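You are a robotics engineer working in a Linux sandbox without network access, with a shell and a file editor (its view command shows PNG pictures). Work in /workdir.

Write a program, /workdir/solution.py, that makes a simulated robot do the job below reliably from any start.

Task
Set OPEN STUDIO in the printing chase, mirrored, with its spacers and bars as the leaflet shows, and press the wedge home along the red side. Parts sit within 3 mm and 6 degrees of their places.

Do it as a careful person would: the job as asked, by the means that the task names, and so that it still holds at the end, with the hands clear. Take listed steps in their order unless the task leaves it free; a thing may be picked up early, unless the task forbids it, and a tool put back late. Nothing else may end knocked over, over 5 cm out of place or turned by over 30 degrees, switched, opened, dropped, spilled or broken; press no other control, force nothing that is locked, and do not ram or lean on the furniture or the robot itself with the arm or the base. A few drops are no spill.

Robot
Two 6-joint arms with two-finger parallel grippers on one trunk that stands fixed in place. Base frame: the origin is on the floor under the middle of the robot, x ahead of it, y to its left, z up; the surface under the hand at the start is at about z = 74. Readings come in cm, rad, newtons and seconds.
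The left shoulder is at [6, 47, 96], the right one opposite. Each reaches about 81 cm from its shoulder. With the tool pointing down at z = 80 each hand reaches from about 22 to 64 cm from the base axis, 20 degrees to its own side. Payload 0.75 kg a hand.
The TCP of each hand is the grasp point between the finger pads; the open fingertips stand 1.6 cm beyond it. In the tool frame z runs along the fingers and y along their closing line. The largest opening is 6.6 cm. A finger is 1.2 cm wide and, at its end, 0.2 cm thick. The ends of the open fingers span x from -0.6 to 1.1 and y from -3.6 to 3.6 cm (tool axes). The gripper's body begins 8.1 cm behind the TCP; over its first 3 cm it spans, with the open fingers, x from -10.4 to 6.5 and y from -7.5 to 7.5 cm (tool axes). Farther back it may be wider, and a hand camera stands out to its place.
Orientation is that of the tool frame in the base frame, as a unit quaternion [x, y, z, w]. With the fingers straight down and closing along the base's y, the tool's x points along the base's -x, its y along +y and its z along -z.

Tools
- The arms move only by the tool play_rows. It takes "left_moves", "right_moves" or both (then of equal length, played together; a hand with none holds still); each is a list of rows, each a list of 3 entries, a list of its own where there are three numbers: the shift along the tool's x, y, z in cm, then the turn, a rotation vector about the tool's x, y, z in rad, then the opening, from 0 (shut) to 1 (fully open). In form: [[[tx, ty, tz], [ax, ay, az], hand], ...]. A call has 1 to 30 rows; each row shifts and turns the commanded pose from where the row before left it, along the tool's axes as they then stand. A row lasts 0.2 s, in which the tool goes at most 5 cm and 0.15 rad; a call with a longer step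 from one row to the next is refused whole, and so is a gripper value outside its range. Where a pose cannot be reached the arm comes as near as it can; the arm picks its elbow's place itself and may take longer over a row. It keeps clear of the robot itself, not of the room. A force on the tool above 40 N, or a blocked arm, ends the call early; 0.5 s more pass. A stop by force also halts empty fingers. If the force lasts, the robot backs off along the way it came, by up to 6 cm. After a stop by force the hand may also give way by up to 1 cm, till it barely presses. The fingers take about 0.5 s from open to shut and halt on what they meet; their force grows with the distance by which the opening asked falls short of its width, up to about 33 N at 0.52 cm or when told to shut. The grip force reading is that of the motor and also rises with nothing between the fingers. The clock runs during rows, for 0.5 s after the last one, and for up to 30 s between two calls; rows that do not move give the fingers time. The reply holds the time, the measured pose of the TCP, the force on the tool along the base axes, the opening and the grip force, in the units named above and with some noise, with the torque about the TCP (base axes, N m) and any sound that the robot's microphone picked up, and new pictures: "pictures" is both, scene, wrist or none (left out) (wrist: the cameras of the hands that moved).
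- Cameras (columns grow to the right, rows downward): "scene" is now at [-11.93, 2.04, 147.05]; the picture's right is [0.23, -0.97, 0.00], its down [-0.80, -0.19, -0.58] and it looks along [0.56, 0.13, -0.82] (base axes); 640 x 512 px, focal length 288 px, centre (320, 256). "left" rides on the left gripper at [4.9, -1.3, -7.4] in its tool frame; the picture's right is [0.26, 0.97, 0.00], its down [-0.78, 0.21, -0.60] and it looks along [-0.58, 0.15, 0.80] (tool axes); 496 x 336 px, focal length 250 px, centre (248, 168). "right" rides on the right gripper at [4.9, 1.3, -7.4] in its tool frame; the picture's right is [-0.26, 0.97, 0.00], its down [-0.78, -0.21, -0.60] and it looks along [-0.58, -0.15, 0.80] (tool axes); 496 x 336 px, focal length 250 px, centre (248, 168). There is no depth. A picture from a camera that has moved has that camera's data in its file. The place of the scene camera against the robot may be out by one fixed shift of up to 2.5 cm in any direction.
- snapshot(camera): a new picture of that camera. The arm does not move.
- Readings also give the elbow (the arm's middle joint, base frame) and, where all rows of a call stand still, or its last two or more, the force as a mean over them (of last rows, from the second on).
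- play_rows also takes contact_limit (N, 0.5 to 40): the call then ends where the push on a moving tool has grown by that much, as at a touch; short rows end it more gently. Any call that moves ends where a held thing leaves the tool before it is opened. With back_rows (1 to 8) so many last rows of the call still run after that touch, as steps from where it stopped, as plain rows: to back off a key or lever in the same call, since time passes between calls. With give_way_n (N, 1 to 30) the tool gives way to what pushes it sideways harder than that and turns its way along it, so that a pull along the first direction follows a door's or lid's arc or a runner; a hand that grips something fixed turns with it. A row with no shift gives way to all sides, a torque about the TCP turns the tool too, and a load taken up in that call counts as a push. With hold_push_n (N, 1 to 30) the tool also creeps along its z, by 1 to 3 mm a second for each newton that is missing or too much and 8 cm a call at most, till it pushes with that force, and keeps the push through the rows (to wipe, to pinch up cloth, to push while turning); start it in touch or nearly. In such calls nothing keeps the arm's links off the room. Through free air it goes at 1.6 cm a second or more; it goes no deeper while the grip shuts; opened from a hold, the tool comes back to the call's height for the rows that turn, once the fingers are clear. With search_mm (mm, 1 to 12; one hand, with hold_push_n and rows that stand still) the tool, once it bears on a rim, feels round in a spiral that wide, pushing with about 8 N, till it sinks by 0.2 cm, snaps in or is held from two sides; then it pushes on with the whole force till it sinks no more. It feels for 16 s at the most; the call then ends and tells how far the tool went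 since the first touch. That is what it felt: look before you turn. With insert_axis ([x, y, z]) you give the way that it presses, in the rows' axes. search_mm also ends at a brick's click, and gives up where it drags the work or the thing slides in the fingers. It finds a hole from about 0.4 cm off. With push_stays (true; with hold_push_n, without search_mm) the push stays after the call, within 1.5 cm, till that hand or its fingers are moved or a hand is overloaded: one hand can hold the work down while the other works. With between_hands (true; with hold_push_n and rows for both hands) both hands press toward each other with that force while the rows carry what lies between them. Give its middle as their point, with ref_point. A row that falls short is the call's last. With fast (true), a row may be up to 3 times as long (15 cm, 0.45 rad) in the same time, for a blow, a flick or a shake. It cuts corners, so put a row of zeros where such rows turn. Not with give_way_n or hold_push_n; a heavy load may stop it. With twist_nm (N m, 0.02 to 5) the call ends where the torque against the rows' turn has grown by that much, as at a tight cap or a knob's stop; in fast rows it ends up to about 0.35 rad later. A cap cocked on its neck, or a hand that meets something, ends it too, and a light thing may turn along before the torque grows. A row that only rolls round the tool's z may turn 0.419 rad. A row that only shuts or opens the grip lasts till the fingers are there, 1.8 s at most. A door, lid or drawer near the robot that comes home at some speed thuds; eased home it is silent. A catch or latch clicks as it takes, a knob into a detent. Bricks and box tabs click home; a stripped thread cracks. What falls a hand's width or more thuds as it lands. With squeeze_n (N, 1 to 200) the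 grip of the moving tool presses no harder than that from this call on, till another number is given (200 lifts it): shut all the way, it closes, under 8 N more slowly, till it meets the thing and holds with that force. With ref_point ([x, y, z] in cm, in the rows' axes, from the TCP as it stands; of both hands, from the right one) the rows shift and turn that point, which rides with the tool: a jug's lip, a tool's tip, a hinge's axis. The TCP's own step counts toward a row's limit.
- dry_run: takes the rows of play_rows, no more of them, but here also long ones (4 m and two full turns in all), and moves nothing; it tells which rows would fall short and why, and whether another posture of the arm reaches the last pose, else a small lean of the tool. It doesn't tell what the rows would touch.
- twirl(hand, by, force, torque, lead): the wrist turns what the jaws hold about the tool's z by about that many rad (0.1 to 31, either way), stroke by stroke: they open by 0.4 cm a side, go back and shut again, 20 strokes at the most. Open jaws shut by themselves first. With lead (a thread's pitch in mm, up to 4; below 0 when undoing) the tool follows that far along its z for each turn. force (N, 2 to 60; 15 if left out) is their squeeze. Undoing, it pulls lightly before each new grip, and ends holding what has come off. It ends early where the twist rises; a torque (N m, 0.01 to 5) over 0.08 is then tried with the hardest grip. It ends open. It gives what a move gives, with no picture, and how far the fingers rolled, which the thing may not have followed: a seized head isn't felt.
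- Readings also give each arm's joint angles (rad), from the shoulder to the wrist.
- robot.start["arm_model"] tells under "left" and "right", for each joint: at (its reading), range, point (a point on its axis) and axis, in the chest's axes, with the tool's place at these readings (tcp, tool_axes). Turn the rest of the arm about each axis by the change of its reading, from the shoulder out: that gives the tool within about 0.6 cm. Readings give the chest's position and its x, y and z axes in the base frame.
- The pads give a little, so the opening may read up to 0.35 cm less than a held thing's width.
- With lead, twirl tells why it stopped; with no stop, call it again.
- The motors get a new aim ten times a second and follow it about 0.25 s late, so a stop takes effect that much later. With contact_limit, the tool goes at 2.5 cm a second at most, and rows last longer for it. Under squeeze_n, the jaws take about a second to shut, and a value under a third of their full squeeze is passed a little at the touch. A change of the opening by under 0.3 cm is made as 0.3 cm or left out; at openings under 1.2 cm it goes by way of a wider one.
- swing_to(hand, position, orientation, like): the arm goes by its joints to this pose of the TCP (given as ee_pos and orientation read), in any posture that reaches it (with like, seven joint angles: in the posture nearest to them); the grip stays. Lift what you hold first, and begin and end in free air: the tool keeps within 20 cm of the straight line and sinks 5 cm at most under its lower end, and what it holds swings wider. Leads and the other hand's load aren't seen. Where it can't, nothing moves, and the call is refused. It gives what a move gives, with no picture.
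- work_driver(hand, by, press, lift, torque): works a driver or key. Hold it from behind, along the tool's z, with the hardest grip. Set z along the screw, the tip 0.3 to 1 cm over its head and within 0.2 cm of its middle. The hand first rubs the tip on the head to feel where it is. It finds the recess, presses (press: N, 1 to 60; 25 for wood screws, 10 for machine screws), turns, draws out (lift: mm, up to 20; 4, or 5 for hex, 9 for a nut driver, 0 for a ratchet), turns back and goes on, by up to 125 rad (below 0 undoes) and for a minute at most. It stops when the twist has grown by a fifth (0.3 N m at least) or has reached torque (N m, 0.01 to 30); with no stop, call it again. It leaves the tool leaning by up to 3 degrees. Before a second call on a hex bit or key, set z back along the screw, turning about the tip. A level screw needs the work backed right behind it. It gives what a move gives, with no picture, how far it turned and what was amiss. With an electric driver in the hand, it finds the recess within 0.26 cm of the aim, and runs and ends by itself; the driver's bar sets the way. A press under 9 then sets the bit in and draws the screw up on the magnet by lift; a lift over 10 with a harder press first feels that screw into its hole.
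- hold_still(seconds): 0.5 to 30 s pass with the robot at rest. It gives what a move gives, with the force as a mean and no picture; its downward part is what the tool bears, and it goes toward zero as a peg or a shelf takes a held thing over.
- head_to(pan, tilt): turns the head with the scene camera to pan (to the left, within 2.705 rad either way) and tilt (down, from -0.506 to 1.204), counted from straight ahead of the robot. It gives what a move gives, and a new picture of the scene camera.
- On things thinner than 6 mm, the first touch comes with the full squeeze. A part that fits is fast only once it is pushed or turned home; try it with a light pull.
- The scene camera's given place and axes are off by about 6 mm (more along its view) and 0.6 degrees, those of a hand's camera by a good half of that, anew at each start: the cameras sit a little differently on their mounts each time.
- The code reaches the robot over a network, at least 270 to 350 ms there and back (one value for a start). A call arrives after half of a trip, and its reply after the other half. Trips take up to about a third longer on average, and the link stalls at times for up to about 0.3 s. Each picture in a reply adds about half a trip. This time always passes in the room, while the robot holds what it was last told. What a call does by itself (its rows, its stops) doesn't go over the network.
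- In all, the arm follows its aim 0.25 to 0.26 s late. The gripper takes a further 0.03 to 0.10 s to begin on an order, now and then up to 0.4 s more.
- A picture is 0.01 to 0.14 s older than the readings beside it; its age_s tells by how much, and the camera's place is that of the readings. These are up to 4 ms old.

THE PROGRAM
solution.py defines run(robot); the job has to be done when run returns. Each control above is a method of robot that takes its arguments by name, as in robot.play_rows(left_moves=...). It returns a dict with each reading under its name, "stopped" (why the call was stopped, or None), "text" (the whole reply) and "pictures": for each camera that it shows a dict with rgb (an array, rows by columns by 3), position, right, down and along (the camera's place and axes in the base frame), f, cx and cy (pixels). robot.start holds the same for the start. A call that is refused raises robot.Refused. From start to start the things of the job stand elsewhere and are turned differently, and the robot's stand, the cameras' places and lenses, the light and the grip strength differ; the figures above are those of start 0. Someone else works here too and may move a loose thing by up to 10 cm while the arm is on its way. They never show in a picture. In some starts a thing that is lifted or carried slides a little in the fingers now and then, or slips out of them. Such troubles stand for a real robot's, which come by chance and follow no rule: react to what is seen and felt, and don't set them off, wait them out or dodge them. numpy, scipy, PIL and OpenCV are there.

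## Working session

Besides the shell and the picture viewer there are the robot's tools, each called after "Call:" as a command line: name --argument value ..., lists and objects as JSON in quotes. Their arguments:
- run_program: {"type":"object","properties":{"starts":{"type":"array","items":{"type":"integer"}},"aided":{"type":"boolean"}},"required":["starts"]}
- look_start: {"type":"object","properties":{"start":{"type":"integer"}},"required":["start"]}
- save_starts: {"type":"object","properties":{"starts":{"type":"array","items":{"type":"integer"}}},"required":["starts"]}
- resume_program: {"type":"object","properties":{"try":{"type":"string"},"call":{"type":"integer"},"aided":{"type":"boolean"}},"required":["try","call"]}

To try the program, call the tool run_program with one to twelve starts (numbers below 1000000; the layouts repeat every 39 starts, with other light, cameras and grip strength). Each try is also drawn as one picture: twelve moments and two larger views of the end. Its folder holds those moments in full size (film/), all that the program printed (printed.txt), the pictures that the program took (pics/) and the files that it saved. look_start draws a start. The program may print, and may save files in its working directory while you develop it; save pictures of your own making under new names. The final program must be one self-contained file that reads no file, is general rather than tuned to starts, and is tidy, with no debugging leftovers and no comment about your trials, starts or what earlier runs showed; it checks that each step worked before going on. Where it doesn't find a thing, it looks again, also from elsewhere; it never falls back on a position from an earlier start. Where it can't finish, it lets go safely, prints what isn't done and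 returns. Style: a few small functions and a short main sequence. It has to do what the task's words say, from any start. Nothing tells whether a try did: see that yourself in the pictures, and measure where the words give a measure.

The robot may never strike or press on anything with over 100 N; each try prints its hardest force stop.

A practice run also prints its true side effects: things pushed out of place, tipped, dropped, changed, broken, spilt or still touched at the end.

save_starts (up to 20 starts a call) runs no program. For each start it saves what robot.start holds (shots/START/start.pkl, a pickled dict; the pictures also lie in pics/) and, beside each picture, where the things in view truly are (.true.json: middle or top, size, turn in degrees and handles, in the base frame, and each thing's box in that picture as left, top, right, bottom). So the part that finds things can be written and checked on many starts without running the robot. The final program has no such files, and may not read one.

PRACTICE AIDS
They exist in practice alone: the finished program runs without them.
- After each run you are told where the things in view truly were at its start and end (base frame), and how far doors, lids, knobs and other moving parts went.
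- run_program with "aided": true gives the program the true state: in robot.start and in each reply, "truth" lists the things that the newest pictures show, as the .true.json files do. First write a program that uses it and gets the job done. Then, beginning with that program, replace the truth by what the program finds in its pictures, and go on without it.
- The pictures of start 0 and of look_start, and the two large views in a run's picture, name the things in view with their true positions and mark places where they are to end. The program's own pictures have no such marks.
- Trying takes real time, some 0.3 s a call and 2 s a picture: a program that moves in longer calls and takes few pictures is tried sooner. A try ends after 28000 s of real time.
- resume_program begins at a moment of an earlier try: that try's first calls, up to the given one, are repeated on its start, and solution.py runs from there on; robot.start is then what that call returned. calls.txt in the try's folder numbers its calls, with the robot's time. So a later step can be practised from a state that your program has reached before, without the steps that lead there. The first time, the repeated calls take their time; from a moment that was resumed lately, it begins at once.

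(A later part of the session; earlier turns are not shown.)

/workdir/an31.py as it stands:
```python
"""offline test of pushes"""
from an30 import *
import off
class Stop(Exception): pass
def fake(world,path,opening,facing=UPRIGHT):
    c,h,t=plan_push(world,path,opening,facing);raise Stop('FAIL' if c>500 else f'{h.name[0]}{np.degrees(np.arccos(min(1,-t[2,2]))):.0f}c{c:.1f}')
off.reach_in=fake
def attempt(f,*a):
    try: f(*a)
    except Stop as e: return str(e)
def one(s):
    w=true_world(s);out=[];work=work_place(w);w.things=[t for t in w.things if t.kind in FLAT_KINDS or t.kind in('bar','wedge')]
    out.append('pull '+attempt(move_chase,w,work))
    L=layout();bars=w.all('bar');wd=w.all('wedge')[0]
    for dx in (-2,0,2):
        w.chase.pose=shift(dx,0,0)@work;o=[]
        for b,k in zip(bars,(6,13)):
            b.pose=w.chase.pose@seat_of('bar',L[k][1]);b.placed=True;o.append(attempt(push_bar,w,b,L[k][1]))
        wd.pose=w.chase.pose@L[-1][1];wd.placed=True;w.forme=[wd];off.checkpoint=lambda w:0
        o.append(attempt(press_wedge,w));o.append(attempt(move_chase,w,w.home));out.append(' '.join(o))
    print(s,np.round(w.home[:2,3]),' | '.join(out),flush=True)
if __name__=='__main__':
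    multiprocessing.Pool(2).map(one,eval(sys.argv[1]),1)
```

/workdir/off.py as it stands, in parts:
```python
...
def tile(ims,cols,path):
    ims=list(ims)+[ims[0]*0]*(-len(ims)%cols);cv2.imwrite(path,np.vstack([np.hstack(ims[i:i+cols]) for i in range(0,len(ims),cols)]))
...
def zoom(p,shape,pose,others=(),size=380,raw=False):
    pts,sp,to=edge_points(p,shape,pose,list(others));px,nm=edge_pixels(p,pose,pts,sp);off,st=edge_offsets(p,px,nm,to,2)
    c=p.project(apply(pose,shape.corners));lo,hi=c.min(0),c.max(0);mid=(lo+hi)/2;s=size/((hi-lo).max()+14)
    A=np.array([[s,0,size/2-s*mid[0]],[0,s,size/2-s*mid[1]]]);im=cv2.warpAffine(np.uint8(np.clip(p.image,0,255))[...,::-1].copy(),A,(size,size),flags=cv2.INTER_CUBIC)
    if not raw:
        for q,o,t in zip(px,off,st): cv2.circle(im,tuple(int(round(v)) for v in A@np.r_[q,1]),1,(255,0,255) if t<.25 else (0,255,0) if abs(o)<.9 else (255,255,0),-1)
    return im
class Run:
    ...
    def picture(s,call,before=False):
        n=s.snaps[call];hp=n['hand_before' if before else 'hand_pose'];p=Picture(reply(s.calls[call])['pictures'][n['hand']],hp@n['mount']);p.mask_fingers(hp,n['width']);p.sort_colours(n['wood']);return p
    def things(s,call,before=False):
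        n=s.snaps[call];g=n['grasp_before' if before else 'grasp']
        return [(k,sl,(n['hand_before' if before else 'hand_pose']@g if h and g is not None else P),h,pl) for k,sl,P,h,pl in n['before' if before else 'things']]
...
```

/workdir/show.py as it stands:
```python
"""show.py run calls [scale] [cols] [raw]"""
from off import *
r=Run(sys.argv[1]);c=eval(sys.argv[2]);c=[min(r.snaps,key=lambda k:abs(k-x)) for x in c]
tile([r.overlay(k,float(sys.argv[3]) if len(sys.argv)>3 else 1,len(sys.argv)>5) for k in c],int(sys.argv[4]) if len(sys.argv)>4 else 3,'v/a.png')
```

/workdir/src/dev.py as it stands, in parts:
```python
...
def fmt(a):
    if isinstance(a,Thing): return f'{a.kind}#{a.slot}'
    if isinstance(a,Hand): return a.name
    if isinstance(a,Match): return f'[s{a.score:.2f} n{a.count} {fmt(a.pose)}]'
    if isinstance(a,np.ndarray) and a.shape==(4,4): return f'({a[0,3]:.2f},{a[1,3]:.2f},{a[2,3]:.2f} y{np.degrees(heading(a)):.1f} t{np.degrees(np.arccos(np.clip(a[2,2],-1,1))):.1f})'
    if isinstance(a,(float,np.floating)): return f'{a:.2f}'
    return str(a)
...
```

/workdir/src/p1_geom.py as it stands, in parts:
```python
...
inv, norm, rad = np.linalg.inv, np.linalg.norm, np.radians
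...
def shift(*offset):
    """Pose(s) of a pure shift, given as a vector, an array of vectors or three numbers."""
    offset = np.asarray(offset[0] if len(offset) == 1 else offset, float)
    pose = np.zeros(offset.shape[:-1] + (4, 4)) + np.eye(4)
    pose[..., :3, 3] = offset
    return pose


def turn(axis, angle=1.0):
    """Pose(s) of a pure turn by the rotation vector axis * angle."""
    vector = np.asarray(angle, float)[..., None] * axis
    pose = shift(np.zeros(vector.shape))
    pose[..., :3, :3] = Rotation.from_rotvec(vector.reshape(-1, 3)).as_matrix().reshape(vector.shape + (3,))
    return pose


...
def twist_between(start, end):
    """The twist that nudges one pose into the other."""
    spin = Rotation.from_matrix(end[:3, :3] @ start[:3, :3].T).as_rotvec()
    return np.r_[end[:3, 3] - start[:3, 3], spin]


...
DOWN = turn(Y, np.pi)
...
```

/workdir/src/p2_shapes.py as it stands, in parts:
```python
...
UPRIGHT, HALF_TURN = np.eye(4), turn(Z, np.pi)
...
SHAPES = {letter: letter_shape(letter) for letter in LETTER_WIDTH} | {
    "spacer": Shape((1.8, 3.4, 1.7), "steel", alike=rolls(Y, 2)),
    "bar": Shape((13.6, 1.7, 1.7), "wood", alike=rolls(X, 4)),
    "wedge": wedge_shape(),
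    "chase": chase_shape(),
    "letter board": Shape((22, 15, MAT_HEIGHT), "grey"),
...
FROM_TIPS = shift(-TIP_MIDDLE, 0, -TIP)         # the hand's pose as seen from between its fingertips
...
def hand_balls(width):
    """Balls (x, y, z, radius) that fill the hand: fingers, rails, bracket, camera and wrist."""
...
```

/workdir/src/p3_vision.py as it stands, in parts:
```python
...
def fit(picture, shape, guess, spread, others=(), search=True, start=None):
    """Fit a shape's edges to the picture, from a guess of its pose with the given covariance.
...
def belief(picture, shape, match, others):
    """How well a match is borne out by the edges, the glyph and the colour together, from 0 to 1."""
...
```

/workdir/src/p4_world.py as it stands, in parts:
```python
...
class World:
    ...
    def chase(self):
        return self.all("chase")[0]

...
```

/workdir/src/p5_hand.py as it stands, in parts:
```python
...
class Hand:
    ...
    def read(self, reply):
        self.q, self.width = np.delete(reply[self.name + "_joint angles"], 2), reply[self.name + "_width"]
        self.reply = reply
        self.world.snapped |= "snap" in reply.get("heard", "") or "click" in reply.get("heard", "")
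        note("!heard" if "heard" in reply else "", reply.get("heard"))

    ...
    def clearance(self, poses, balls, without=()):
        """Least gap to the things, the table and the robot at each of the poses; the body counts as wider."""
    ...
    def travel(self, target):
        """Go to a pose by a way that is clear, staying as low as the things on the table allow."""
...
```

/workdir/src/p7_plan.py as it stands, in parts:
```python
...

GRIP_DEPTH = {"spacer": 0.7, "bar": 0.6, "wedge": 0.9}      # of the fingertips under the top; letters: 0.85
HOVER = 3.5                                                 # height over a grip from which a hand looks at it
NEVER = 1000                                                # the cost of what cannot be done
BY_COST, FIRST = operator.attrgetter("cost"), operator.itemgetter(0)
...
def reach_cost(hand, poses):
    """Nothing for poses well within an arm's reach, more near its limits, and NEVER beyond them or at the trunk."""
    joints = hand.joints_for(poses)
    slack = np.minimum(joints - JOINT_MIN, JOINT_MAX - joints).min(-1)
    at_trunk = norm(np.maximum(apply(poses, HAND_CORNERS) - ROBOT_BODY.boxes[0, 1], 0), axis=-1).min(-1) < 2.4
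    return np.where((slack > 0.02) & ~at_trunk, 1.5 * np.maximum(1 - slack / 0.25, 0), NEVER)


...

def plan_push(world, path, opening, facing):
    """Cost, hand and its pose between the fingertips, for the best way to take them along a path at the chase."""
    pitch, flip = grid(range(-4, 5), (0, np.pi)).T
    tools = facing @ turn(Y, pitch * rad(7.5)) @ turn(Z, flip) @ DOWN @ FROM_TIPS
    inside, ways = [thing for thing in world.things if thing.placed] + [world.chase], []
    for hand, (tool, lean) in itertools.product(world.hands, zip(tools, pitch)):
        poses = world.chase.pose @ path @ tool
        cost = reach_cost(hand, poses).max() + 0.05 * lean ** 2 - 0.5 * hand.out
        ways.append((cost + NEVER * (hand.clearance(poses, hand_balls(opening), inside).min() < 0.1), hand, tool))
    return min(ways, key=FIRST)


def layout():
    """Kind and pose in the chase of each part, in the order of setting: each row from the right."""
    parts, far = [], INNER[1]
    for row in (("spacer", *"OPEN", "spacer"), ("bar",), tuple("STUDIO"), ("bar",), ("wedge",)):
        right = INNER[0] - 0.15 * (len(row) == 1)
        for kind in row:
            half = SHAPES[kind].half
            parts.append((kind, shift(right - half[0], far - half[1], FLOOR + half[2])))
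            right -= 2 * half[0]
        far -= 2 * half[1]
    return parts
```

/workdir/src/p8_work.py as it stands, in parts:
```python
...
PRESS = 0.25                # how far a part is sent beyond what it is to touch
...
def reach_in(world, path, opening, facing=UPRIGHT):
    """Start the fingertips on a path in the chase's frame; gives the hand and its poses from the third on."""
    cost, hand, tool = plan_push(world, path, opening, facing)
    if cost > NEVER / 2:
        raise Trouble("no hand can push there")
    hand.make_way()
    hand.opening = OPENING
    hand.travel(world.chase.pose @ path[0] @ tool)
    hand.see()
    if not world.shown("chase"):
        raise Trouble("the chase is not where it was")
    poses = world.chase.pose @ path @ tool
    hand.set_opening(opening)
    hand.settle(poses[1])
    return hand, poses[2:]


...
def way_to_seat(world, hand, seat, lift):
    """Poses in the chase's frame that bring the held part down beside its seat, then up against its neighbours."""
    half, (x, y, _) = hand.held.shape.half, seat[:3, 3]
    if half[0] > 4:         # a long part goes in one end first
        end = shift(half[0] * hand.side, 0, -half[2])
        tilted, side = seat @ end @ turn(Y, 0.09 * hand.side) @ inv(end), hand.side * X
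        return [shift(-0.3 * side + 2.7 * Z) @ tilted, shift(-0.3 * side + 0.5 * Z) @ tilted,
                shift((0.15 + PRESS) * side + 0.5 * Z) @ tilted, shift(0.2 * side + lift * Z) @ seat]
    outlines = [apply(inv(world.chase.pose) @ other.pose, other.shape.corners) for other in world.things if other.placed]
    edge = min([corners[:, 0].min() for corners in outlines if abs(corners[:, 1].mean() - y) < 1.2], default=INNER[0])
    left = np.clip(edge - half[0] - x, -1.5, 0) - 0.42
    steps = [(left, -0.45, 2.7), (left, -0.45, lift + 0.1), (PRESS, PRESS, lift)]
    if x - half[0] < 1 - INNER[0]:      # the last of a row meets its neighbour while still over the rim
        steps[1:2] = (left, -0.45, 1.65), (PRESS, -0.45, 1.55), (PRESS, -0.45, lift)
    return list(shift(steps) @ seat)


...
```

```bash
cd /workdir && cat > an32.py <<'E'
from off import *
R=Run(sys.argv[1]);ims=[]
for c in eval(sys.argv[2]):
    p=R.picture(c);T=R.things(c);t=[t for t in T if t[1]==int(sys.argv[3])][0];o=[(SHAPES[k],P) for k,sl,P,_,_ in T if sl!=t[1]]
    ims+=[zoom(p,SHAPES[t[0]],t[2],o,300,True),zoom(p,SHAPES[t[0]],t[2],o,300)]
tile(ims,4,'v/a.png')
E
python3 -c "
from off import *
R=Run('021_start16');print([c for c in R.snaps if 280<c<480])"; python3 an32.py 021_start16 "[284,298,383,401]" 20; sed -n 1,355p src/p3_vision.py
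```

```text
[284, 298, 303, 314, 318, 324, 329, 346, 357, 363, 365, 373, 375, 383, 388, 401, 403, 416, 425, 428, 439, 450, 453, 461, 471, 473]


# ---------------------------------------------------------------- fitting shapes to a picture

@dataclass
class Match:
    pose: np.ndarray
    score: float            # share of the visible edges that the picture bears out
    count: int              # edge points in view
    weight: np.ndarray      # information matrix of a twist of the pose
    pull: np.ndarray        # gradient that goes with it


class Picture:
    """A hand camera's picture, with the camera's pose and the pixels that the fingers leave clear."""

    def __init__(self, data, pose):
        self.pose, self.focal = pose, data["f"]
        self.centre = np.array([data["cx"], data["cy"]]) - 0.5
        self.image = cv2.GaussianBlur(np.float32(data["rgb"]), (0, 0), 0.6)
        self.log = np.log(self.image + 20)
        self.clear = np.zeros(self.image.shape[:2], np.float32)
        self.clear[3:-3, 3:-3] = 1
        self.colours, self.slopes = {"light": self.log[..., 0].copy()}, {}

    @property
    def eye(self):
        return self.pose[:3, 3]

    def project(self, points):
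        local = (points - self.eye) @ self.pose[:3, :3]
        return local[..., :2] / np.maximum(local[..., 2:], 0.2) * self.focal + self.centre

    def sample(self, layer, pixels):
        flat = np.float32(np.clip(pixels, -9, 9999))[(None,) * (3 - pixels.ndim)]
        values = cv2.remap(layer, flat, None, cv2.INTER_LINEAR) if flat.size else np.zeros(0)
        return values.reshape(pixels.shape[:-1] + layer.shape[2:])

    def mask_fingers(self, hand_pose, width):
        knuckle = [(x, y, z) for x, z in ((-2, -4), (2.0, -3.8), (2.4, -4.4), (2.7, -7)) for y in (0.6, 2.9)]
        for part in (finger_section(0) + finger_section(8), knuckle):
            for points in both_fingers(part, width):
                hull = cv2.convexHull(np.int32(np.round(self.project(apply(hand_pose, points)))))
                cv2.fillConvexPoly(self.clear, hull, 0)
        self.clear = cv2.erode(self.clear, np.ones((7, 7)))

    def sort_colours(self, table):
        """Rate each pixel for the colours of the things, against the log colour of the table."""
        red, green, blue = np.moveaxis(self.log - table, -1, 0)

        def ramp(value, low, high):
            return np.float32(np.clip((value - low) / (high - low), 0, 1))
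        reddish, grey = ramp(red - green, 0.15, 0.4), ramp(blue - red, 0.1, 0.4) * ramp(red - green, 0.15, 0)
        self.colours |= {"red": reddish, "grey": grey, "frame": grey + 2 * reddish,
                         "steel": 1.3 * ramp(blue, -0.45, 0.65) * ramp(blue - red, 0.05, 0.3),
                         "paper": ramp(blue - red, 0, 0.3),
                         "wood": ramp(red, -0.7, 0.3) * ramp(blue - red, 0.3, 0.1) * ramp(red - green, 0.35, 0.2),
                         "dark": ramp(red, -0.25, -0.55) * ramp(red - green, 0.45, 0.3)}

    def slope(self, colour, blur):
        """Gradient of a colour's layer, scaled so that a step of one gives one."""
        if (colour, blur) not in self.slopes:
            soft = cv2.GaussianBlur(self.colours[colour], (0, 0), blur)
            self.slopes[colour, blur] = np.dstack(np.gradient(soft)[::-1]) * 2.5 * np.hypot(blur, 1)
        return self.slopes[colour, blur]

    def sees(self, points, solids):
        """Which points lie in the clear part of the picture with none of the solids in front."""
        seen = self.sample(self.clear, self.project(points)) > 0.99
        seen[seen] = ~solids.hide(self.eye, points[seen])
        return seen


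class Solids:
    """The boxes of some shapes at their poses, for tests of sight and of clearance."""

    def __init__(self, placed):
        boxes = [(inv(pose), box) for shape, pose in placed for box in shape.boxes]
        self.frames = np.array([frame for frame, _ in boxes]).reshape(-1, 4, 4)
        self.low, self.high = np.array([box for _, box in boxes]).reshape(-1, 2, 1, 3).swapaxes(0, 1)

    def hide(self, eye, points):
        origin = apply(self.frames, eye[None])
        rays = apply(self.frames, points) - origin + 1e-9
        a, b = (self.low + 0.03 - origin) / rays, (self.high - 0.03 - origin) / rays
        enter, leave = np.minimum(a, b).max(2), np.maximum(a, b).min(2)
        return ((enter < leave) & (enter < 1) & (leave > 0)).any(0)

    def distance(self, points):
        """Distance of each point from the nearest box; below zero inside one."""
        local = apply(self.frames, points)
        beyond = np.maximum(self.low - local, local - self.high)
        return (norm(np.maximum(beyond, 0), axis=2) + np.minimum(beyond.max(2), 0)).min(0, initial=99)


def edge_points(picture, shape, pose, others, spacing=4):
    """Visible points on a shape's edges, in its own frame, with their edges' directions and tones."""
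    sight = apply(inv(pose), picture.eye) - shape.start
    left, right = (sight * shape.left).sum(1), (sight * shape.right).sum(1)
    tone = shape.tone * (right < 0)
    if shape.colour in LIT:
        tone = 1.0 * (shape.left @ pose[2, :3] > 0.75) - (shape.right @ pose[2, :3] > 0.75)
    used = (left > np.maximum(right, 0)) & ((shape.tone >= 0) | (right < 0))
    start, span, tone = shape.start[used], (shape.end - shape.start)[used], tone[used]
    length = norm(picture.project(apply(pose, start + span)) - picture.project(apply(pose, start)), axis=1)
    counts = np.where(length > 3, np.clip((length - 2) // spacing, 1, 24), 0).astype(int)
    edge = np.repeat(np.arange(len(counts)), counts)
    along = (np.arange(len(edge)) - (np.cumsum(counts) - counts)[edge] + 1) / (counts[edge] + 1)
    points = start[edge] + along[:, None] * span[edge]
    seen = picture.sees(apply(pose, points), Solids(others + [(shape, pose)]))
    return points[seen], span[edge][seen], tone[edge][seen]


def edge_pixels(picture, pose, points, spans):
    """Pixels of edge points, and unit normals there that point to the left of the edges."""
    pixels = picture.project(apply(pose, points))
    along = picture.project(apply(pose, points + 0.01 * spans)) - pixels
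    return pixels, along[:, ::-1] * (1, -1) / (norm(along, axis=1, keepdims=True) + 1e-9)


def edge_offsets(picture, pixels, normals, tones, reach):
    """Distance along each normal to the likeliest sharp edge in the picture, and that edge's strength."""
    steps = np.arange(-reach - 3.5, reach + 3.6, 0.5)
    line = pixels[:, None] + steps[:, None] * normals[:, None]
    aside = (normals[:, ::-1] * (1.2, -1.2))[:, None]
    profile = sum(picture.sample(picture.image, line + k * aside) for k in (-1, 0, 1)) / 3
    change = profile[:, 2:] - profile[:, :-2]
    slope = norm(change, axis=2) * (change.sum(2) * tones[:, None] >= 0)
    before, peak, after = slope[:, 4:-6], slope[:, 5:-5], slope[:, 6:-4]
    sharpness = peak - np.minimum(slope[:, :-10], slope[:, 10:])
    strength = np.minimum(sharpness / (norm(profile[:, 6:-6], axis=2) + 40) / 0.06, 1)
    strength *= (peak > before) & (peak >= after) & (strength > 0.25)
    offset = (steps[6:-6] + 0.25 * (before - after) / np.minimum(before - 2 * peak + after, -1e-6)) * (strength > 0)
    best = np.arange(len(pixels)), (strength * np.exp(-1.4 * (offset / reach) ** 2)).argmax(1)
    return offset[best], strength[best]


def edge_jacobian(picture, pose, points, normals):
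    """Shift of each edge point along its normal, in pixels, for a twist of the pose."""
    arms = points @ pose[:3, :3].T
    local = (arms + pose[:3, 3] - picture.eye) @ picture.pose[:3, :3]
    slope = np.c_[normals, -(normals * local[:, :2]).sum(1) / local[:, 2]] * picture.focal / local[:, 2:]
    slope = slope @ picture.pose[:3, :3].T
    return np.c_[slope, np.cross(arms, slope)]


def point_shares(spans):
    """Weights for edge points by which the short edges of a long thing have a say, too."""
    shares = 1 / np.sqrt((spans[:, None] == spans).all(2).sum(1))
    return shares / shares.sum()


def outline_rating(picture, shape, poses, points, spans, tones, blur):
    """How well the steps in a shape's colour follow its outline, for each of several poses."""
    normals = np.float32(edge_pixels(picture, poses[0], points, spans)[1] * tones[:, None])
    pixels = np.clip(picture.project(apply(poses, points)) + 0.5, 0, np.array(picture.clear.shape[::-1]) - 1)
    column, row = np.moveaxis(pixels.astype(int), -1, 0)
    steps = (picture.slope(shape.colour, blur)[row, column] * normals).sum(2)
    return np.where(picture.clear[row, column], np.tanh(steps / 0.45), 0.15) @ point_shares(spans)


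def outline_points(picture, shape, pose, others):
    points, spans, tones = edge_points(picture, shape, pose, others, 5)
    chosen = np.nonzero(tones)[0]
    chosen = chosen[::1 + len(chosen) // 100]
    return points[chosen], spans[chosen], tones[chosen]


def coarse_search(picture, shape, guess, spread, others):
    """The pose, drawn with the given covariance, whose outline lies best on the picture's colours."""
    root, draws = np.linalg.cholesky(spread), np.zeros((1, 6))
    for scale, count in ((1.2, 900), (0.5, 40), (0.25, 30), (0.12, 30), (0.06, 20)):
        best = nudged(guess, root @ draws[0])
        points, spans, tones = outline_points(picture, shape, best, others)
        if len(points) < 6:
            break
        slopes = edge_jacobian(picture, best, points, edge_pixels(picture, best, points, spans)[1]) @ root
        blur = np.clip(2 ** np.round(np.log2(0.4 * scale * norm(slopes, axis=1).mean())), 1, 8)
        draws = np.r_[draws, np.repeat(draws, count, 0) + RANDOM.normal(0, scale, (count * len(draws), 6))]
        rating = outline_rating(picture, shape, nudged(guess, draws @ root.T), points, spans, tones, blur)
        draws = draws[np.argsort(0.004 * (draws ** 2).sum(1) - rating)[:10]]
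    return nudged(guess, root @ draws[0])


def fit(picture, shape, guess, spread, others=(), search=True, start=None):
    """Fit a shape's edges to the picture, from a guess of its pose with the given covariance.

    A seventh unknown takes up how far blur makes the bright side of each edge swell.
    """
    others, prior = list(others), np.diag([0, 0, 0, 0, 0, 0, 0.3 ** -2])
    prior[:6, :6] = inv(spread)
    pose = coarse_search(picture, shape, guess, spread, others) if search else guess if start is None else start
    for reach in (3, 3, 2, 2):
        points, spans, tones = edge_points(picture, shape, pose, others)
        if len(points) < 8:
            return Match(guess, 0.0, len(points), np.zeros((6, 6)), np.zeros(6))
        pixels, normals = edge_pixels(picture, pose, points, spans)
        offsets, strengths = edge_offsets(picture, pixels, normals, tones * (shape.colour == "light"), reach)
        slopes = np.c_[edge_jacobian(picture, pose, points, normals), tones]
        away, rest = np.r_[twist_between(guess, pose), 0], offsets
        for _ in range(4):
            trust = strengths / (1 + (rest / (0.3 * reach)) ** 2) * 4 / (1 + len(points) / 60)
            weight = slopes.T @ (slopes * trust[:, None])
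            step = np.linalg.solve(weight + prior, slopes.T @ (trust * offsets) - prior @ away)
            rest = offsets - slopes @ step
        pose = nudged(pose, step[:6])
    score = point_shares(spans) @ (np.minimum(2 * strengths, 1) * np.exp(-(rest / 1.1) ** 4))
    weight = weight[:6, :6] - np.outer(weight[6, :6], weight[6, :6]) / (weight[6, 6] + prior[6, 6])
    return Match(pose, score, len(points), weight, slopes[:, :6].T @ (trust * rest))


def glyph_likeness(picture, shape, pose, others=()):
    """Correlation of a letter's face with the picture; None if too little of the face shows."""
    rows, columns = shape.glyph.shape
    cells = grid(np.arange(rows) - (rows - 1) / 2, np.arange(columns) - (columns - 1) / 2)[:, ::-1] * PIXEL
    points, sight = apply(pose, np.c_[cells, np.full(len(cells), FACE)]), picture.eye - pose[:3, 3]
    seen = picture.sees(points, Solids(others))
    if seen.mean() < 0.55 or sight @ pose[:3, 2] < 0.4 * norm(sight):
        return None
    shades = picture.sample(picture.image, picture.project(points[seen]))[:, 0]
    return np.corrcoef(shades + RANDOM.normal(0, 2, len(shades)), shape.glyph.ravel()[seen])[0, 1]


def colour_likeness(picture, shape, pose, others=()):
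    """How much of its colour a thing's visible surface has; fairly much if too little of it shows."""
    steps = (-0.7, -0.35, 0, 0.35, 0.7)
    faces = np.vstack([np.roll(grid(steps, steps, (-1, 1)), k, 1) for k in range(3)])
    colour = {"light": "dark", "frame": "red"}.get(shape.colour, shape.colour)
    if shape.colour in LIT:
        faces = faces[np.trunc(faces) @ pose[2, :3] > 0.5]
    if shape.colour == "frame":
        faces = grid(steps, (-0.92,), (1,))
    points = apply(pose, faces[(faces[:, 2] < 1) | (shape.glyph is None)] * shape.half)
    points = points[picture.sees(points, Solids(list(others) + [(shape, pose)]))]
    if len(points) < 3 or colour == "paper":
        return 0.7
    return min(picture.sample(picture.colours[colour], picture.project(points)).mean() / 0.45, 1)


def belief(picture, shape, match, others):
    """How well a match is borne out by the edges, the glyph and the colour together, from 0 to 1."""
    outline = outline_points(picture, shape, match.pose, list(others))
    if match.count < 12 or len(outline[0]) < 4:
        return 0.0
    likeness = None if shape.glyph is None else glyph_likeness(picture, shape, match.pose, others)
    if likeness is not None:
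        return min(match.score + 0.15, 2 * likeness - 0.85)
    contrast = min(outline_rating(picture, shape, match.pose[None], *outline, 1)[0] / 0.75, 1)
    return (match.score + contrast) / 2 * (colour_likeness(picture, shape, match.pose, others) + 1) / 2


# ---------------------------------------------------------------- spotting things anywhere in a picture

def top_views(picture, layer, centre, reach, cell, angles):
    """A level square round the centre as seen from above, turned by each angle, with its frame."""
    size = int(2 * reach / cell)
    camera = np.array([[picture.focal, 0, picture.centre[0]], [0, picture.focal, picture.centre[1]], Z])
    for angle in angles:
        frame = shift(centre) @ turn(Z, angle) @ shift(-reach, -reach, 0)
        warp = camera @ (inv(picture.pose) @ frame)[:3, [0, 1, 3]] * (cell, cell, 1)
        yield frame, cv2.warpPerspective(layer, warp, (size, size), flags=cv2.INTER_LINEAR | cv2.WARP_INVERSE_MAP)


def peaks(rating, least, count=12):
    rows, columns = np.nonzero((rating > least) & (rating == cv2.dilate(rating, np.ones((5, 5)))))
    best = np.argsort(-rating[rows, columns])[:count]
    return zip(rating[rows, columns][best], np.c_[columns, rows][best])


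def best_apart(spots, apart, count):
    """The best of the spots (rating, kind, pose), no two of them close together."""
    kept = []
    for spot in sorted(spots, key=lambda spot: -spot[0]):
        if len(kept) < count and all(norm(spot[2][:2, 3] - other[2][:2, 3]) > apart for other in kept):
            kept.append(spot)
    return kept


def spot_letters(picture, centre, reach):
    """Likely upright letters, by the correlation of their faces with top views."""
    spots, layer = [], np.dstack([picture.image[..., 0], picture.colours["dark"] * picture.clear, picture.clear])
    level = (*centre[:2], TABLE + MAT_HEIGHT / 2 + 2 * FACE)
    for frame, view in top_views(picture, layer, level, reach, PIXEL, rad(np.arange(0, 180, 10))):
        dark, clear = (cv2.blur(view[..., k], (15, 21), anchor=(0, 0)) for k in (1, 2))
        shades, gate = view[..., 0].copy(), (dark > 0.08) & (dark < 0.8) & (clear > 0.85)
        for kind in LETTER_WIDTH:
            glyph = SHAPES[kind].glyph
            for flip in range(2 // len(SHAPES[kind].alike)):
                rating = cv2.matchTemplate(shades, np.rot90(glyph, 2 * flip).copy(), cv2.TM_CCOEFF_NORMED)
                for value, cell in peaks(rating * gate[:len(rating), :rating.shape[1]], 0.5):
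                    middle = (cell + (np.array(glyph.shape[::-1]) - 1) / 2) * PIXEL
                    spots.append((value, kind, frame @ shift(*middle, -FACE) @ turn(Z, np.pi * flip)))
    return best_apart(spots, 1.8, 18)


def spot_boxes(picture, kind, rest, centre, reach):
    """Likely places of a box-like thing that rests in a given way, by the steps in its colour round its top."""
    shape, spots = SHAPES[kind], []
    half = np.abs(rest[:3, :3]) @ shape.half
    cell, colour = max(0.17, half[:2].max() / 24), "dark" if shape.glyph is not None else shape.colour
    a, b = np.round(half[:2] / cell).astype(int)
    level = (*centre[:2], TABLE + 2 * half[2] + (MAT_HEIGHT / 2 if shape.radius < 8 else 0))
    layer = np.dstack([picture.colours[colour], picture.clear])
    layer = cv2.GaussianBlur(layer, (0, 0), max(0.3, 0.6 * cell * picture.focal / norm(picture.eye - level)))
    slack = np.ones((2 * int((0.35 if colour in LIT else 0.75) / cell) + 1,) * 2)
    for frame, view in top_views(picture, layer, level, reach, cell, rad(np.arange(0, 180, 5 if a + b > 24 else 10))):
        clear, rating = view[..., 1] > 0.9, 0
        for axis, window, offset in ((0, (2 * a - 1, 1), b), (1, (1, 2 * b - 1), a)):
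            for sign in (1, -1):
                steps = np.where(clear, np.tanh(sign * np.gradient(view[..., 0], axis=axis) / 0.18), 0.2)
                rating += np.roll(cv2.dilate(cv2.blur(steps, window), slack), sign * offset, axis) / 4
        filling = cv2.blur(np.where(clear, view[..., 0], 0.25), (2 * a - 1, 2 * b - 1))
        rating = cv2.GaussianBlur(np.float32(rating * np.minimum(filling / 0.5, 1)), (0, 0), len(slack) / 3)
        spots += [(value, kind, frame @ shift(*(spot * cell), -half[2]) @ rest) for value, spot in peaks(rating, 0.25)]
    return best_apart(spots, 1.0, 3 if shape.radius > 8 else 6)


def spotting_spread(picture, shape, pose):
    """Covariance of a pose that comes from a top view: sure across the line of sight only."""
    sight, spread = pose[:3, 3] - picture.eye, np.zeros((6, 6))
    loose = 0.3 if shape.colour == "grey" else 1
    spread[:3, :3] = np.diag([1, 1, loose ** 4]) * (0.1 + 0.045 * shape.radius) ** 2
    spread[:3, :3] += np.outer(sight, sight) * (0.025 * loose) ** 2
    angles = np.minimum(0.5 / np.maximum(np.roll(shape.half, 1), np.roll(shape.half, 2)), 0.2)
    squeeze = np.diag([loose, loose, 0.6]) @ pose[:3, :3] * angles
    spread[3:, 3:] = squeeze @ squeeze.T
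    return spread


def readings(kind, pose):
    """The kinds and poses that a thing could be mistaken for."""
    shape = SHAPES[kind]
    if shape.glyph is not None and pose[2, 2] > 0.7:
        return [(other, pose @ flip) for other in LETTER_WIDTH
                for flip in (UPRIGHT, HALF_TURN)[:2 // len(SHAPES[other].alike)]]
    if kind == "wedge" and abs(pose[2, 2]) > 0.7:
        return [(kind, pose), (kind, pose @ turn(X, np.pi))]
    if kind in ("chase", "wedge") or shape.glyph is not None:
        return [(kind, pose), (kind, pose @ turn(np.eye(3)[np.abs(pose[2, :3]).argmax()], np.pi))]
    return [(kind, pose)]


def recognise(picture, kind, pose, others, search=True):
    """Fit the likeliest readings of a spot; gives the belief, kind and match of the best one."""
    shape, results = SHAPES[kind], []
    spread = spotting_spread(picture, shape, pose)
    if search:
        pose = fit(picture, shape, pose, spread, others).pose
    choices = readings(kind, pose)
    if len(choices) > 2:
        choices.sort(key=lambda choice: -(glyph_likeness(picture, SHAPES[choice[0]], choice[1], others) or 0))
    for kind, pose in choices[:3]:
        match = fit(picture, SHAPES[kind], pose, spread, others, search=kind == "chase")
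        results.append((belief(picture, SHAPES[kind], match, others), kind, match))
    return max(results, key=lambda result: result[0])
```

View /workdir/v/a.png

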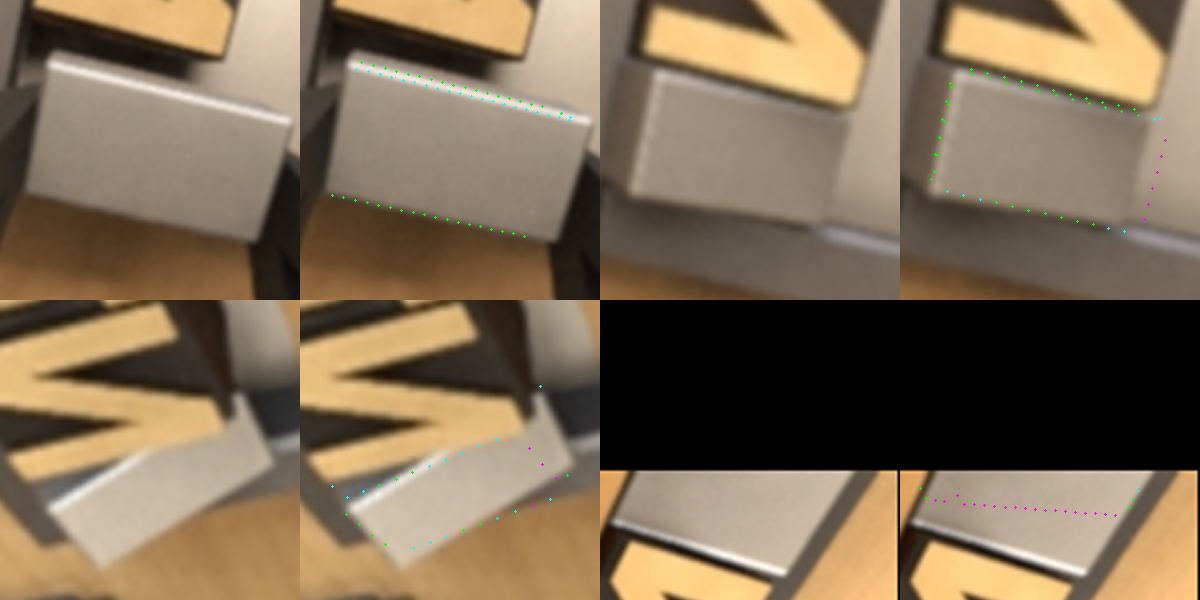

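```bash
cd /workdir && cat > an33.py <<'E'
from off import *
R=Run('021_start16');ims=[]
for c in (298,383,428,450):
    p=R.picture(c);T=R.things(c);t=[t for t in T if t[1]==20][0];o=[(SHAPES[k],P) for k,sl,P,_,_ in T if sl!=t[1]]
    ch=[t for t in T if t[0]=='chase'][0][2];slot=ch@layout()[5][1]
    for a in (0,22,-22):
        g=slot@shift(-.2,0,.57*(a!=0))@turn(X,rad(a));m=fit(p,SHAPES['spacer'],g,np.diag([.15,.15,.05,.02,.02,.02])**2,o)
        print(c,a,fmt(m),belief(p,SHAPES['spacer'],m,o),twist_between(layout()[5][1],inv(ch)@m.pose))
        if c<400: ims.append(zoom(p,SHAPES['spacer'],m.pose,o,300))
tile(ims,3,'v/a.png')
E
python3 an33.py; ls runs/021_start16 runs/021_start16/film
```

```text
298 0 [s0.67 n52 (46.07,13.09,75.23 y-88.8 t1.5)] 0.7676846882372417 [-0.21 -0.52  0.   -0.    0.03  0.01]
298 22 [s0.96 n54 (46.52,13.06,75.77 y-88.9 t20.9)] 0.9030428259611242 [-0.18 -0.07  0.55  0.37  0.03  0.  ]
298 -22 [s0.74 n56 (46.48,13.07,75.80 y-88.8 t22.2)] 0.5638043416924827 [-0.19 -0.12  0.57 -0.38  0.03  0.01]
383 0 [s0.72 n31 (46.78,13.62,75.29 y-89.1 t0.2)] 0.7265726255897891 [-0.75  0.24  0.08  0.   -0.   -0.  ]
383 22 [s0.90 n26 (46.58,13.08,75.78 y-88.9 t21.5)] 0.9523240599546698 [-0.21  0.03  0.57  0.38  0.02 -0.  ]
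383 -22 [s0.51 n28 (46.69,12.67,75.73 y-89.0 t21.8)] 0.36022616284774084 [ 0.2   0.13  0.52 -0.38 -0.   -0.  ]
428 0 [s0.00 n0 (46.49,12.90,75.22 y-89.2 t0.1)] 0.0 [-0.2 -0.  -0.  -0.   0.  -0. ]
428 22 [s0.00 n0 (46.49,12.90,75.79 y-89.2 t21.9)] 0.0 [-0.2   0.    0.57  0.38 -0.   -0.  ]
428 -22 [s0.00 n0 (46.49,12.90,75.79 y-89.2 t22.1)] 0.0 [-0.2   0.    0.57 -0.38  0.   -0.  ]
450 0 [s0.72 n20 (46.51,13.30,75.26 y-89.5 t0.6)] 0.8475561144143913 [-0.59 -0.02  0.04  0.   -0.01 -0.  ]
450 22 [s0.91 n16 (46.73,12.98,75.80 y-89.0 t22.0)] 0.9551144840025143 [-0.27  0.2   0.58  0.39  0.    0.  ]
450 -22 [s0.25 n18 (46.04,12.73,75.77 y-89.4 t21.2)] 0.4133077933073718 [-0.02 -0.49  0.54 -0.37  0.01 -0.  ]
runs/021_start16:
calls.txt
checks.pkl
film
film.png
log.txt
pics
printed.txt
rec.pkl
snaps.pkl
solution.py

runs/021_start16/film:
00_0s.png
01_58s.png
02_92s.png
03_161s.png
04_258s.png
05_367s.png
06_572s.png
07_751s.png
08_931s.png
09_1146s.png
10_1338s.png
11_1591s.png
```

```bash
cd /workdir && python3 - <<'E'
p='src/p7_plan.py';s=open(p).read()
a=s.index("def plan_push(");b=s.index("def layout():")
s=s[:a]+'''def plan_push(world, path, opening, facing):
    """Cost, hand and its poses in the chase's frame, for the best way to take the fingertips along a path."""
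    inside, ways = [thing for thing in world.things if thing.placed] + [world.chase], []
    pitches = np.arange(-4, 5)
    for hand, flip in itertools.product(world.hands, (UPRIGHT, HALF_TURN)):
        choices = path[:, None] @ facing @ turn(Y, pitches * rad(7.5)) @ flip @ DOWN @ FROM_TIPS
        costs = reach_cost(hand, world.chase.pose @ choices) + 0.05 * pitches ** 2
        poses = choices[np.arange(len(path)), costs.argmin(1)]
        blocked = hand.clearance(world.chase.pose @ poses, hand_balls(opening), inside).min() < 0.1
        ways.append((costs.min(1).max() - 0.5 * hand.out + NEVER * blocked, hand, poses))
    return min(ways, key=FIRST)


'''+s[b:]
s=s.replace('GRIP_DEPTH = {"spacer": 0.7,','GRIP_DEPTH = {"spacer": 0.6,')
open(p,'w').write(s)
p='src/p8_work.py';s=open(p).read()
s=s.replace("cost, hand, tool = plan_push(","cost, hand, poses = plan_push(").replace("hand.travel(world.chase.pose @ path[0] @ tool)","hand.travel(world.chase.pose @ poses[0])").replace("    poses = world.chase.pose @ path @ tool\n","    poses = world.chase.pose @ poses\n")
s=s.replace("steps[1:2] = (left, -0.45, 1.65), (PRESS, -0.45, 1.55), (PRESS, -0.45, lift)","steps[1:] = (left, -0.45, 1.65), (PRESS, -0.45, 1.55), (PRESS, -0.45, lift), (0, -0.1, lift)")
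open(p,'w').write(s)
s=open('an31.py').read()
s=s.replace("""{np.degrees(np.arccos(min(1,-t[2,2]))):.0f}c""","""{"/".join(f"{np.degrees(np.arccos(min(1,-x[2,2]))):.0f}" for x in t) if np.ptp(t[:,2,2])>1e-4 else round(np.degrees(np.arccos(min(1,-t[0,2,2]))))}c""").replace("""f'{h.name[0]}""","""f'''{h.name[0]}""").replace("""c{c:.1f}')""","""c{c:.1f}''')""")
open('an31.py','w').write(s)
E
export OMP_NUM_THREADS=1; python3 an31.py "[0,3,6,9,12,15,16,33,35,38,10]"; grep '!' runs/021_start23/log.txt | cut -c1-170
```

```text
3 [52. -6.] pull r15/15/15/0/8c-0.0 | r0c-0.5 r0c-0.5 r0c-0.5 r0/0/15/8/15c-0.2 | r0c-0.5 r0c-0.5 r0c-0.5 r0/0/8/8/15c-0.2 | r0c-0.5 r0c-0.5 r0c-0.5 r0/0/0/8/15c-0.2
0 [52.  4.] pull l15/23/23/0/8c0.3 | l0c-0.5 l0c-0.5 l0c-0.5 l0/0/15/15/15c0.1 | l0c-0.5 l0c-0.5 l0c-0.5 l0/0/8/15/15c0.1 | l0c-0.5 l0c-0.5 l0c-0.5 l0/0/0/15/15c0.1
6 [52. -1.] pull r23/23/23/0/8c0.8 | r0c-0.5 l0c-0.5 l0c-0.5 r0/0/15/23/23c0.6 | r0/0/0/0/8/0c-0.5 r0c-0.5 l0c-0.5 r0/0/8/23/23c0.6 | r0/8/8/8/8/8c-0.5 r0c-0.5 r0c-0.5 r0/0/0/23/23c0.6
9 [57.  4.] pull l30/23/23/0/0c1.1 | l0c-0.5 l0c-0.5 l0c-0.5 l0/0/8/23/23c0.9 | l0c-0.5 l0c-0.5 l0c-0.5 l0/0/0/23/23c0.9 | l0/8/8/8/8/8c-0.5 l0c-0.5 l0c-0.5 l0/0/0/23/23c0.9
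12 [52.  3.] pull l23/23/23/0/8c0.4 | l0c-0.5 l0c-0.5 l0c-0.5 l0/0/15/15/15c0.3 | l0c-0.5 l0c-0.5 l0c-0.5 l0/0/8/15/15c0.3 | l0c-0.5 l0c-0.5 l0c-0.5 l0/0/0/15/15c0.3
15 [52. -1.] pull r23/23/23/0/8c0.9 | r0c-0.5 l0c-0.5 l0c-0.5 r0/0/15/23/23c0.7 | r0/0/0/0/8/0c-0.5 r0c-0.5 l0c-0.5 r0/0/8/23/23c0.7 | r0/8/8/8/8/8c-0.5 r0c-0.5 r0c-0.5 r0/0/0/23/23c0.7
16 [57.  8.] pull l23/23/23/0/0c0.4 | l0c-0.5 l0c-0.5 l0c-0.5 l0/0/8/15/23c0.2 | l0c-0.5 l0c-0.5 l0c-0.5 l0/0/0/15/23c0.2 | l0c-0.5 l0c-0.5 l0c-0.5 l0/0/0/15/23c0.2
33 [42. -2.] pull r0/8/8/0/8c-0.4 | r0c-0.5 l0c-0.5 l0c-0.5 r0/0/0/8/8c-0.4 | r0/0/0/0/8/0c-0.5 r0c-0.5 l0c-0.5 r0/0/8/0/8c-0.5 | r0/0/8/8/8/8c-0.5 r0c-0.5 r0c-0.5 r0/0/0/0/8c-0.5
35 [53.  5.] pull l15/23/23/0/8c0.2 | l0c-0.5 l0c-0.5 l0c-0.5 l0/0/15/15/15c-0.0 | l0c-0.5 l0c-0.5 l0c-0.5 l0/0/8/15/15c-0.0 | l0c-0.5 l0c-0.5 l0c-0.5 l0/0/0/15/15c-0.0
38 [47.  4.] pull l8/8/15/0/8c-0.3 | l0c-0.5 l0c-0.5 l0c-0.5 l0/0/0/8/8c-0.3 | l0c-0.5 l0c-0.5 l0c-0.5 l0/0/8/8/8c-0.4 | l0c-0.5 l0c-0.5 l0c-0.5 l0/0/0/8/8c-0.4
10 [52. 14.] pull l0c-0.5 | l0c-0.5 l0c-0.5 l0c-0.5 l0c-0.5 | l0c-0.5 l0c-0.5 l0c-0.5 l0c-0.5 | l0c-0.5 l0c-0.5 l0c-0.5 l0c-0.5
  63 !chase (43.05,13.02,74.80 y-90.8 t0.1) (35.00,13.00,74.79 y-90.8 t0.1)
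  63 !stage P#15 (27.54,15.08,75.15 y138.3 t0.0) left 0.51 (28.50,27.00,75.25 y138.3 t0.0)
  81 !chase (43.02,13.00,74.80 y-90.8 t0.1) (35.00,13.00,74.79 y-90.8 t0.1)
  81 !stage spacer#21 (38.48,6.53,76.51 y92.4 t36.9) right 0.66 (25.00,-1.00,74.95 y0.9 t0.0)
  86 !trouble the spacer is not where it was
  90 !chase (43.02,13.00,74.80 y-90.8 t0.1) (35.00,13.00,74.79 y-90.8 t0.1)
 106 !chase (39.38,13.20,74.79 y-87.2 t0.1) (35.00,13.00,74.79 y-90.8 t0.1)
 120 !chase (34.69,12.95,74.81 y-90.8 t0.0) (35.00,13.00,74.79 y-90.8 t0.1)
 129 !gauge spacer#20 1.74 1.80
 136 !trouble the spacer is not where it was
 146 !gauge spacer#17 1.74 1.80
 162 !trouble the right hand has met something
 197 !set spacer#17 left 1.70 [-0.15 -0.04  0.03  0.    0.    0.01] True true(-0.0,-0.1,0.0 y0 t0) ch[34.0, 13.9]-90
 210 !trouble the chase is not where it was
 229 !trouble the chase is not where it was
 256 !set O#8 left 0.35 [-0.08 -0.06  0.06  0.   -0.    0.01] True true(0.0,-0.0,0.1 y0 t0) ch[34.0, 13.9]-90
 275 !set P#15 left 0.35 [-0.17 -0.11  0.03  0.   -0.   -0.  ] True true(-0.0,-0.0,0.1 y0 t0) ch[34.0, 13.9]-90
 298 !set E#9 left 3.58 [-0.14 -0.09  0.06  0.   -0.    0.  ] True true(-0.1,-0.0,0.1 y0 t0) ch[34.0, 13.9]-90
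 325 !set N#12 left 0.30 [-0.14 -0.09  0.06  0.   -0.    0.  ] True true(-0.0,-0.0,0.1 y0 t0) ch[34.0, 13.9]-90
 334 !trouble the spacer is not where it was
 344 !gauge spacer#14 1.74 1.80
 353 !trouble the left hand has met something
 378 !set spacer#14 left 2.70 [-0.2  -0.15  0.05  0.   -0.   -0.01] True true(-0.2,-0.0,0.0 y0 t0) ch[34.0, 13.9]-90
 406 !set bar#18 left 1.93 [-0.01 -1.02  0.05  0.    0.    0.01] True true(0.0,-0.9,0.0 y0 t0) ch[34.0, 13.9]-90
 420 !pushed bar#18 [ 0.   -0.05 -0.    0.   -0.    0.  ] True true(0.0,-0.1,0.0 y0 t0) ch[34.0, 13.9]-90
 443 !set S#13 left 2.83 [-0.15 -0.39  0.07  0.    0.    0.01] True true(-0.0,-0.4,0.1 y1 t0) ch[34.1, 13.8]-90
 466 !set T#4 left 4.56 [-0.09 -0.1   0.06  0.    0.    0.01] True true(-0.1,-0.0,0.1 y0 t0) ch[34.1, 13.8]-90
 488 !set U#7 left 1.35 [-0.1  -0.14  0.08  0.   -0.    0.  ] True true(-0.1,-0.2,0.1 y0 t0) ch[34.1, 13.8]-90
 512 !set D#11 left 1.20 [-0.18 -0.28  0.07  0.    0.    0.01] True true(-0.2,-0.3,0.1 y0 t0) ch[34.1, 13.8]-90
 538 !set I#10 left 2.94 [-0.28 -0.11  0.06  0.    0.   -0.01] True true(-0.2,-0.0,0.1 y0 t0) ch[34.1, 13.8]-90
 561 !set O#5 left 1.71 [-0.1  -0.34  0.05  0.    0.   -0.01] True true(-0.1,-0.3,0.1 y0 t0) ch[34.4, 13.7]-91
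 589 !set bar#19 right 2.98 [ 0.06 -1.25  0.05 -0.    0.    0.  ] True true(0.1,-1.2,0.0 y1 t0) ch[34.4, 13.7]-91
 589 !trouble no hand can push there
 589 !trouble no hand can push there
 589 !trouble no hand can push there
 589 !trouble no hand can push there
 589 !trouble no hand can push there
 589 !trouble no hand can push there
 589 !trouble no hand can push there
 589 !trouble no hand can push there
 589 !trouble no hand can push there
 589 !trouble no hand can push there
 589 !trouble no hand can push there
 589 !trouble no hand can push there
 589 !trouble no hand can push there
 589 !trouble no hand can push there
 589 !trouble no hand can push there
 589 !trouble no hand can push there
 589 !trouble no hand can push there
```

```bash
cd /workdir && L=runs/021_start23/log.txt; grep 'spacer' $L | awk '$1<=170' | grep -v ' 0.00$' | cut -c1-150 | tail -62; python3 show.py 021_start23 "[86,124,136,141,156,210,229,334,339]" 1 3
```

```text
  55 found spacer [s1.00 n25 (39.35,-12.31,75.10 y63.6 t7.8)] 1.00
  55 absorb spacer#17 [s1.00 n25 (39.35,-12.31,75.10 y63.6 t7.8)] 1.00 0.01
  55 unfit spacer [s0.48 n27 (39.64,-13.28,75.06 y155.8 t14.9)] 0.59
  55 found spacer [s0.49 n29 (38.02,7.45,75.26 y-0.8 t1.4)] 0.56
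  55 found spacer [s0.47 n36 (36.48,-13.02,75.72 y4.4 t19.8)] 0.52
  55 unfit spacer [s0.34 n27 (38.41,-12.66,75.37 y155.2 t10.9)] 0.41
  57 absorb spacer#17 [s1.00 n26 (39.30,-12.26,75.32 y63.7 t8.4)] 1.00 1.05
  57 track spacer#17 [s1.00 n26 (39.30,-12.26,75.32 y63.7 t8.4)] 1.00 0.50
  57 found spacer [s0.49 n28 (47.70,-14.14,75.65 y89.3 t7.8)] 0.53
  57 found spacer [s0.41 n33 (46.63,6.68,75.02 y90.1 t5.6)] 0.50
  59 absorb spacer#17 [s0.93 n27 (39.35,-12.17,75.59 y63.7 t4.2)] 0.97 4.73
  59 track spacer#17 [s0.93 n27 (39.35,-12.17,75.59 y63.7 t4.2)] 0.97 0.75
  59 found spacer [s0.86 n29 (36.89,-2.53,75.13 y0.6 t4.8)] 0.93
  59 found spacer [s0.70 n19 (38.73,6.63,75.01 y86.5 t3.6)] 0.75
  59 absorb spacer#21 [s0.70 n19 (38.73,6.63,75.01 y86.5 t3.6)] 0.75 0.11
  59 found spacer [s0.49 n28 (37.91,7.28,74.98 y-2.2 t5.8)] 0.57
  63 absorb spacer#20 [s0.84 n31 (36.75,-2.69,75.52 y-0.2 t3.0)] 0.92 1.73
  63 track spacer#20 [s0.84 n31 (36.75,-2.69,75.52 y-0.2 t3.0)] 0.92 0.38
  63 absorb spacer#21 [s0.65 n47 (38.50,6.54,76.45 y94.3 t34.9)] 0.81 10.56
  63 track spacer#21 [s0.65 n47 (38.50,6.54,76.45 y94.3 t34.9)] 0.81 0.38
  81 absorb spacer#21 [s0.53 n45 (38.60,6.41,76.44 y88.9 t38.1)] 0.70 11.56
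  81 track spacer#21 [s0.53 n45 (38.60,6.41,76.44 y88.9 t38.1)] 0.70 0.75
  81 !stage spacer#21 (38.48,6.53,76.51 y92.4 t36.9) right 0.66 (25.00,-1.00,74.95 y0.9 t0.0)
  86 track spacer#21 [s0.50 n55 (38.58,6.34,76.18 y89.3 t33.5)] 0.44 1.00
  86 !trouble the spacer is not where it was
  90 absorb spacer#20 [s0.88 n39 (36.75,-2.77,75.64 y-0.7 t0.0)] 0.94 4.21
  90 track spacer#20 [s0.88 n39 (36.75,-2.77,75.64 y-0.7 t0.0)] 0.94 0.62
 104 absorb spacer#20 [s0.92 n38 (36.75,-2.76,75.63 y-0.6 t0.1)] 0.96 2.24
 104 track spacer#20 [s0.92 n38 (36.75,-2.76,75.63 y-0.6 t0.1)] 0.96 1.00
 120 absorb spacer#20 [s0.93 n38 (36.74,-2.75,75.64 y-0.6 t0.0)] 0.96 3.08
 120 track spacer#20 [s0.93 n38 (36.74,-2.75,75.64 y-0.6 t0.0)] 0.96 1.00
 124 absorb spacer#17 [s0.97 n50 (39.38,-12.12,75.63 y63.9 t0.0)] 0.98 3.25
 124 track spacer#17 [s0.97 n50 (39.38,-12.12,75.63 y63.9 t0.0)] 0.98 1.00
 124 absorb spacer#20 [s0.81 n55 (36.78,-2.68,75.61 y-0.6 t0.3)] 0.91 16.38
 124 track spacer#20 [s0.81 n55 (36.78,-2.68,75.61 y-0.6 t0.3)] 0.91 1.00
 129 take spacer#20 1.80 1.74 (0.35,0.10,1.76 y90.4 t179.6)
 129 !gauge spacer#20 1.74 1.80
 136 absorb spacer#17 [s0.95 n91 (39.34,-12.08,75.69 y63.7 t0.1)] 0.98 1.10
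 136 track spacer#17 [s0.95 n91 (39.34,-12.08,75.69 y63.7 t0.1)] 0.98 1.00
 136 track spacer#20 [s0.23 n71 (36.85,-2.71,75.64 y-0.2 t0.2)] 0.17 1.00
 136 !trouble the spacer is not where it was
 140 absorb spacer#17 [s0.98 n57 (39.38,-12.05,75.47 y63.6 t0.3)] 0.99 3.94
 140 track spacer#17 [s0.98 n57 (39.38,-12.05,75.47 y63.6 t0.3)] 0.99 1.00
 146 take spacer#17 1.80 1.74 (0.43,-0.12,1.73 y90.0 t179.6)
 146 !gauge spacer#17 1.74 1.80
 150 absorb spacer#17 [s0.98 n51 (39.38,-12.10,75.52 y63.7 t2.8)] 0.99 0.73
 150 track spacer#17 [s0.98 n51 (39.38,-12.10,75.52 y63.7 t2.8)] 0.99 1.00
 150 track spacer#20 [s0.35 n24 (36.91,-2.87,75.59 y-1.4 t0.7)] 0.42 0.38
 154 take spacer#17 3.40 3.32 (0.33,0.12,1.66 y0.2 t165.1)
 157 load spacer#17 [s1.00 n69 (38.70,7.14,77.62 y89.0 t1.9)] [ 0.02 -0.03 -0.06  0.03  0.03  0.01]
 157 track spacer#20 [s0.26 n48 (36.82,-2.58,75.55 y1.3 t2.3)] 0.27 1.00
 165 load spacer#17 [s0.91 n69 (25.16,-1.40,78.36 y134.7 t1.1)] [-0.03 -0.02  0.04 -0.    0.02 -0.  ]
```

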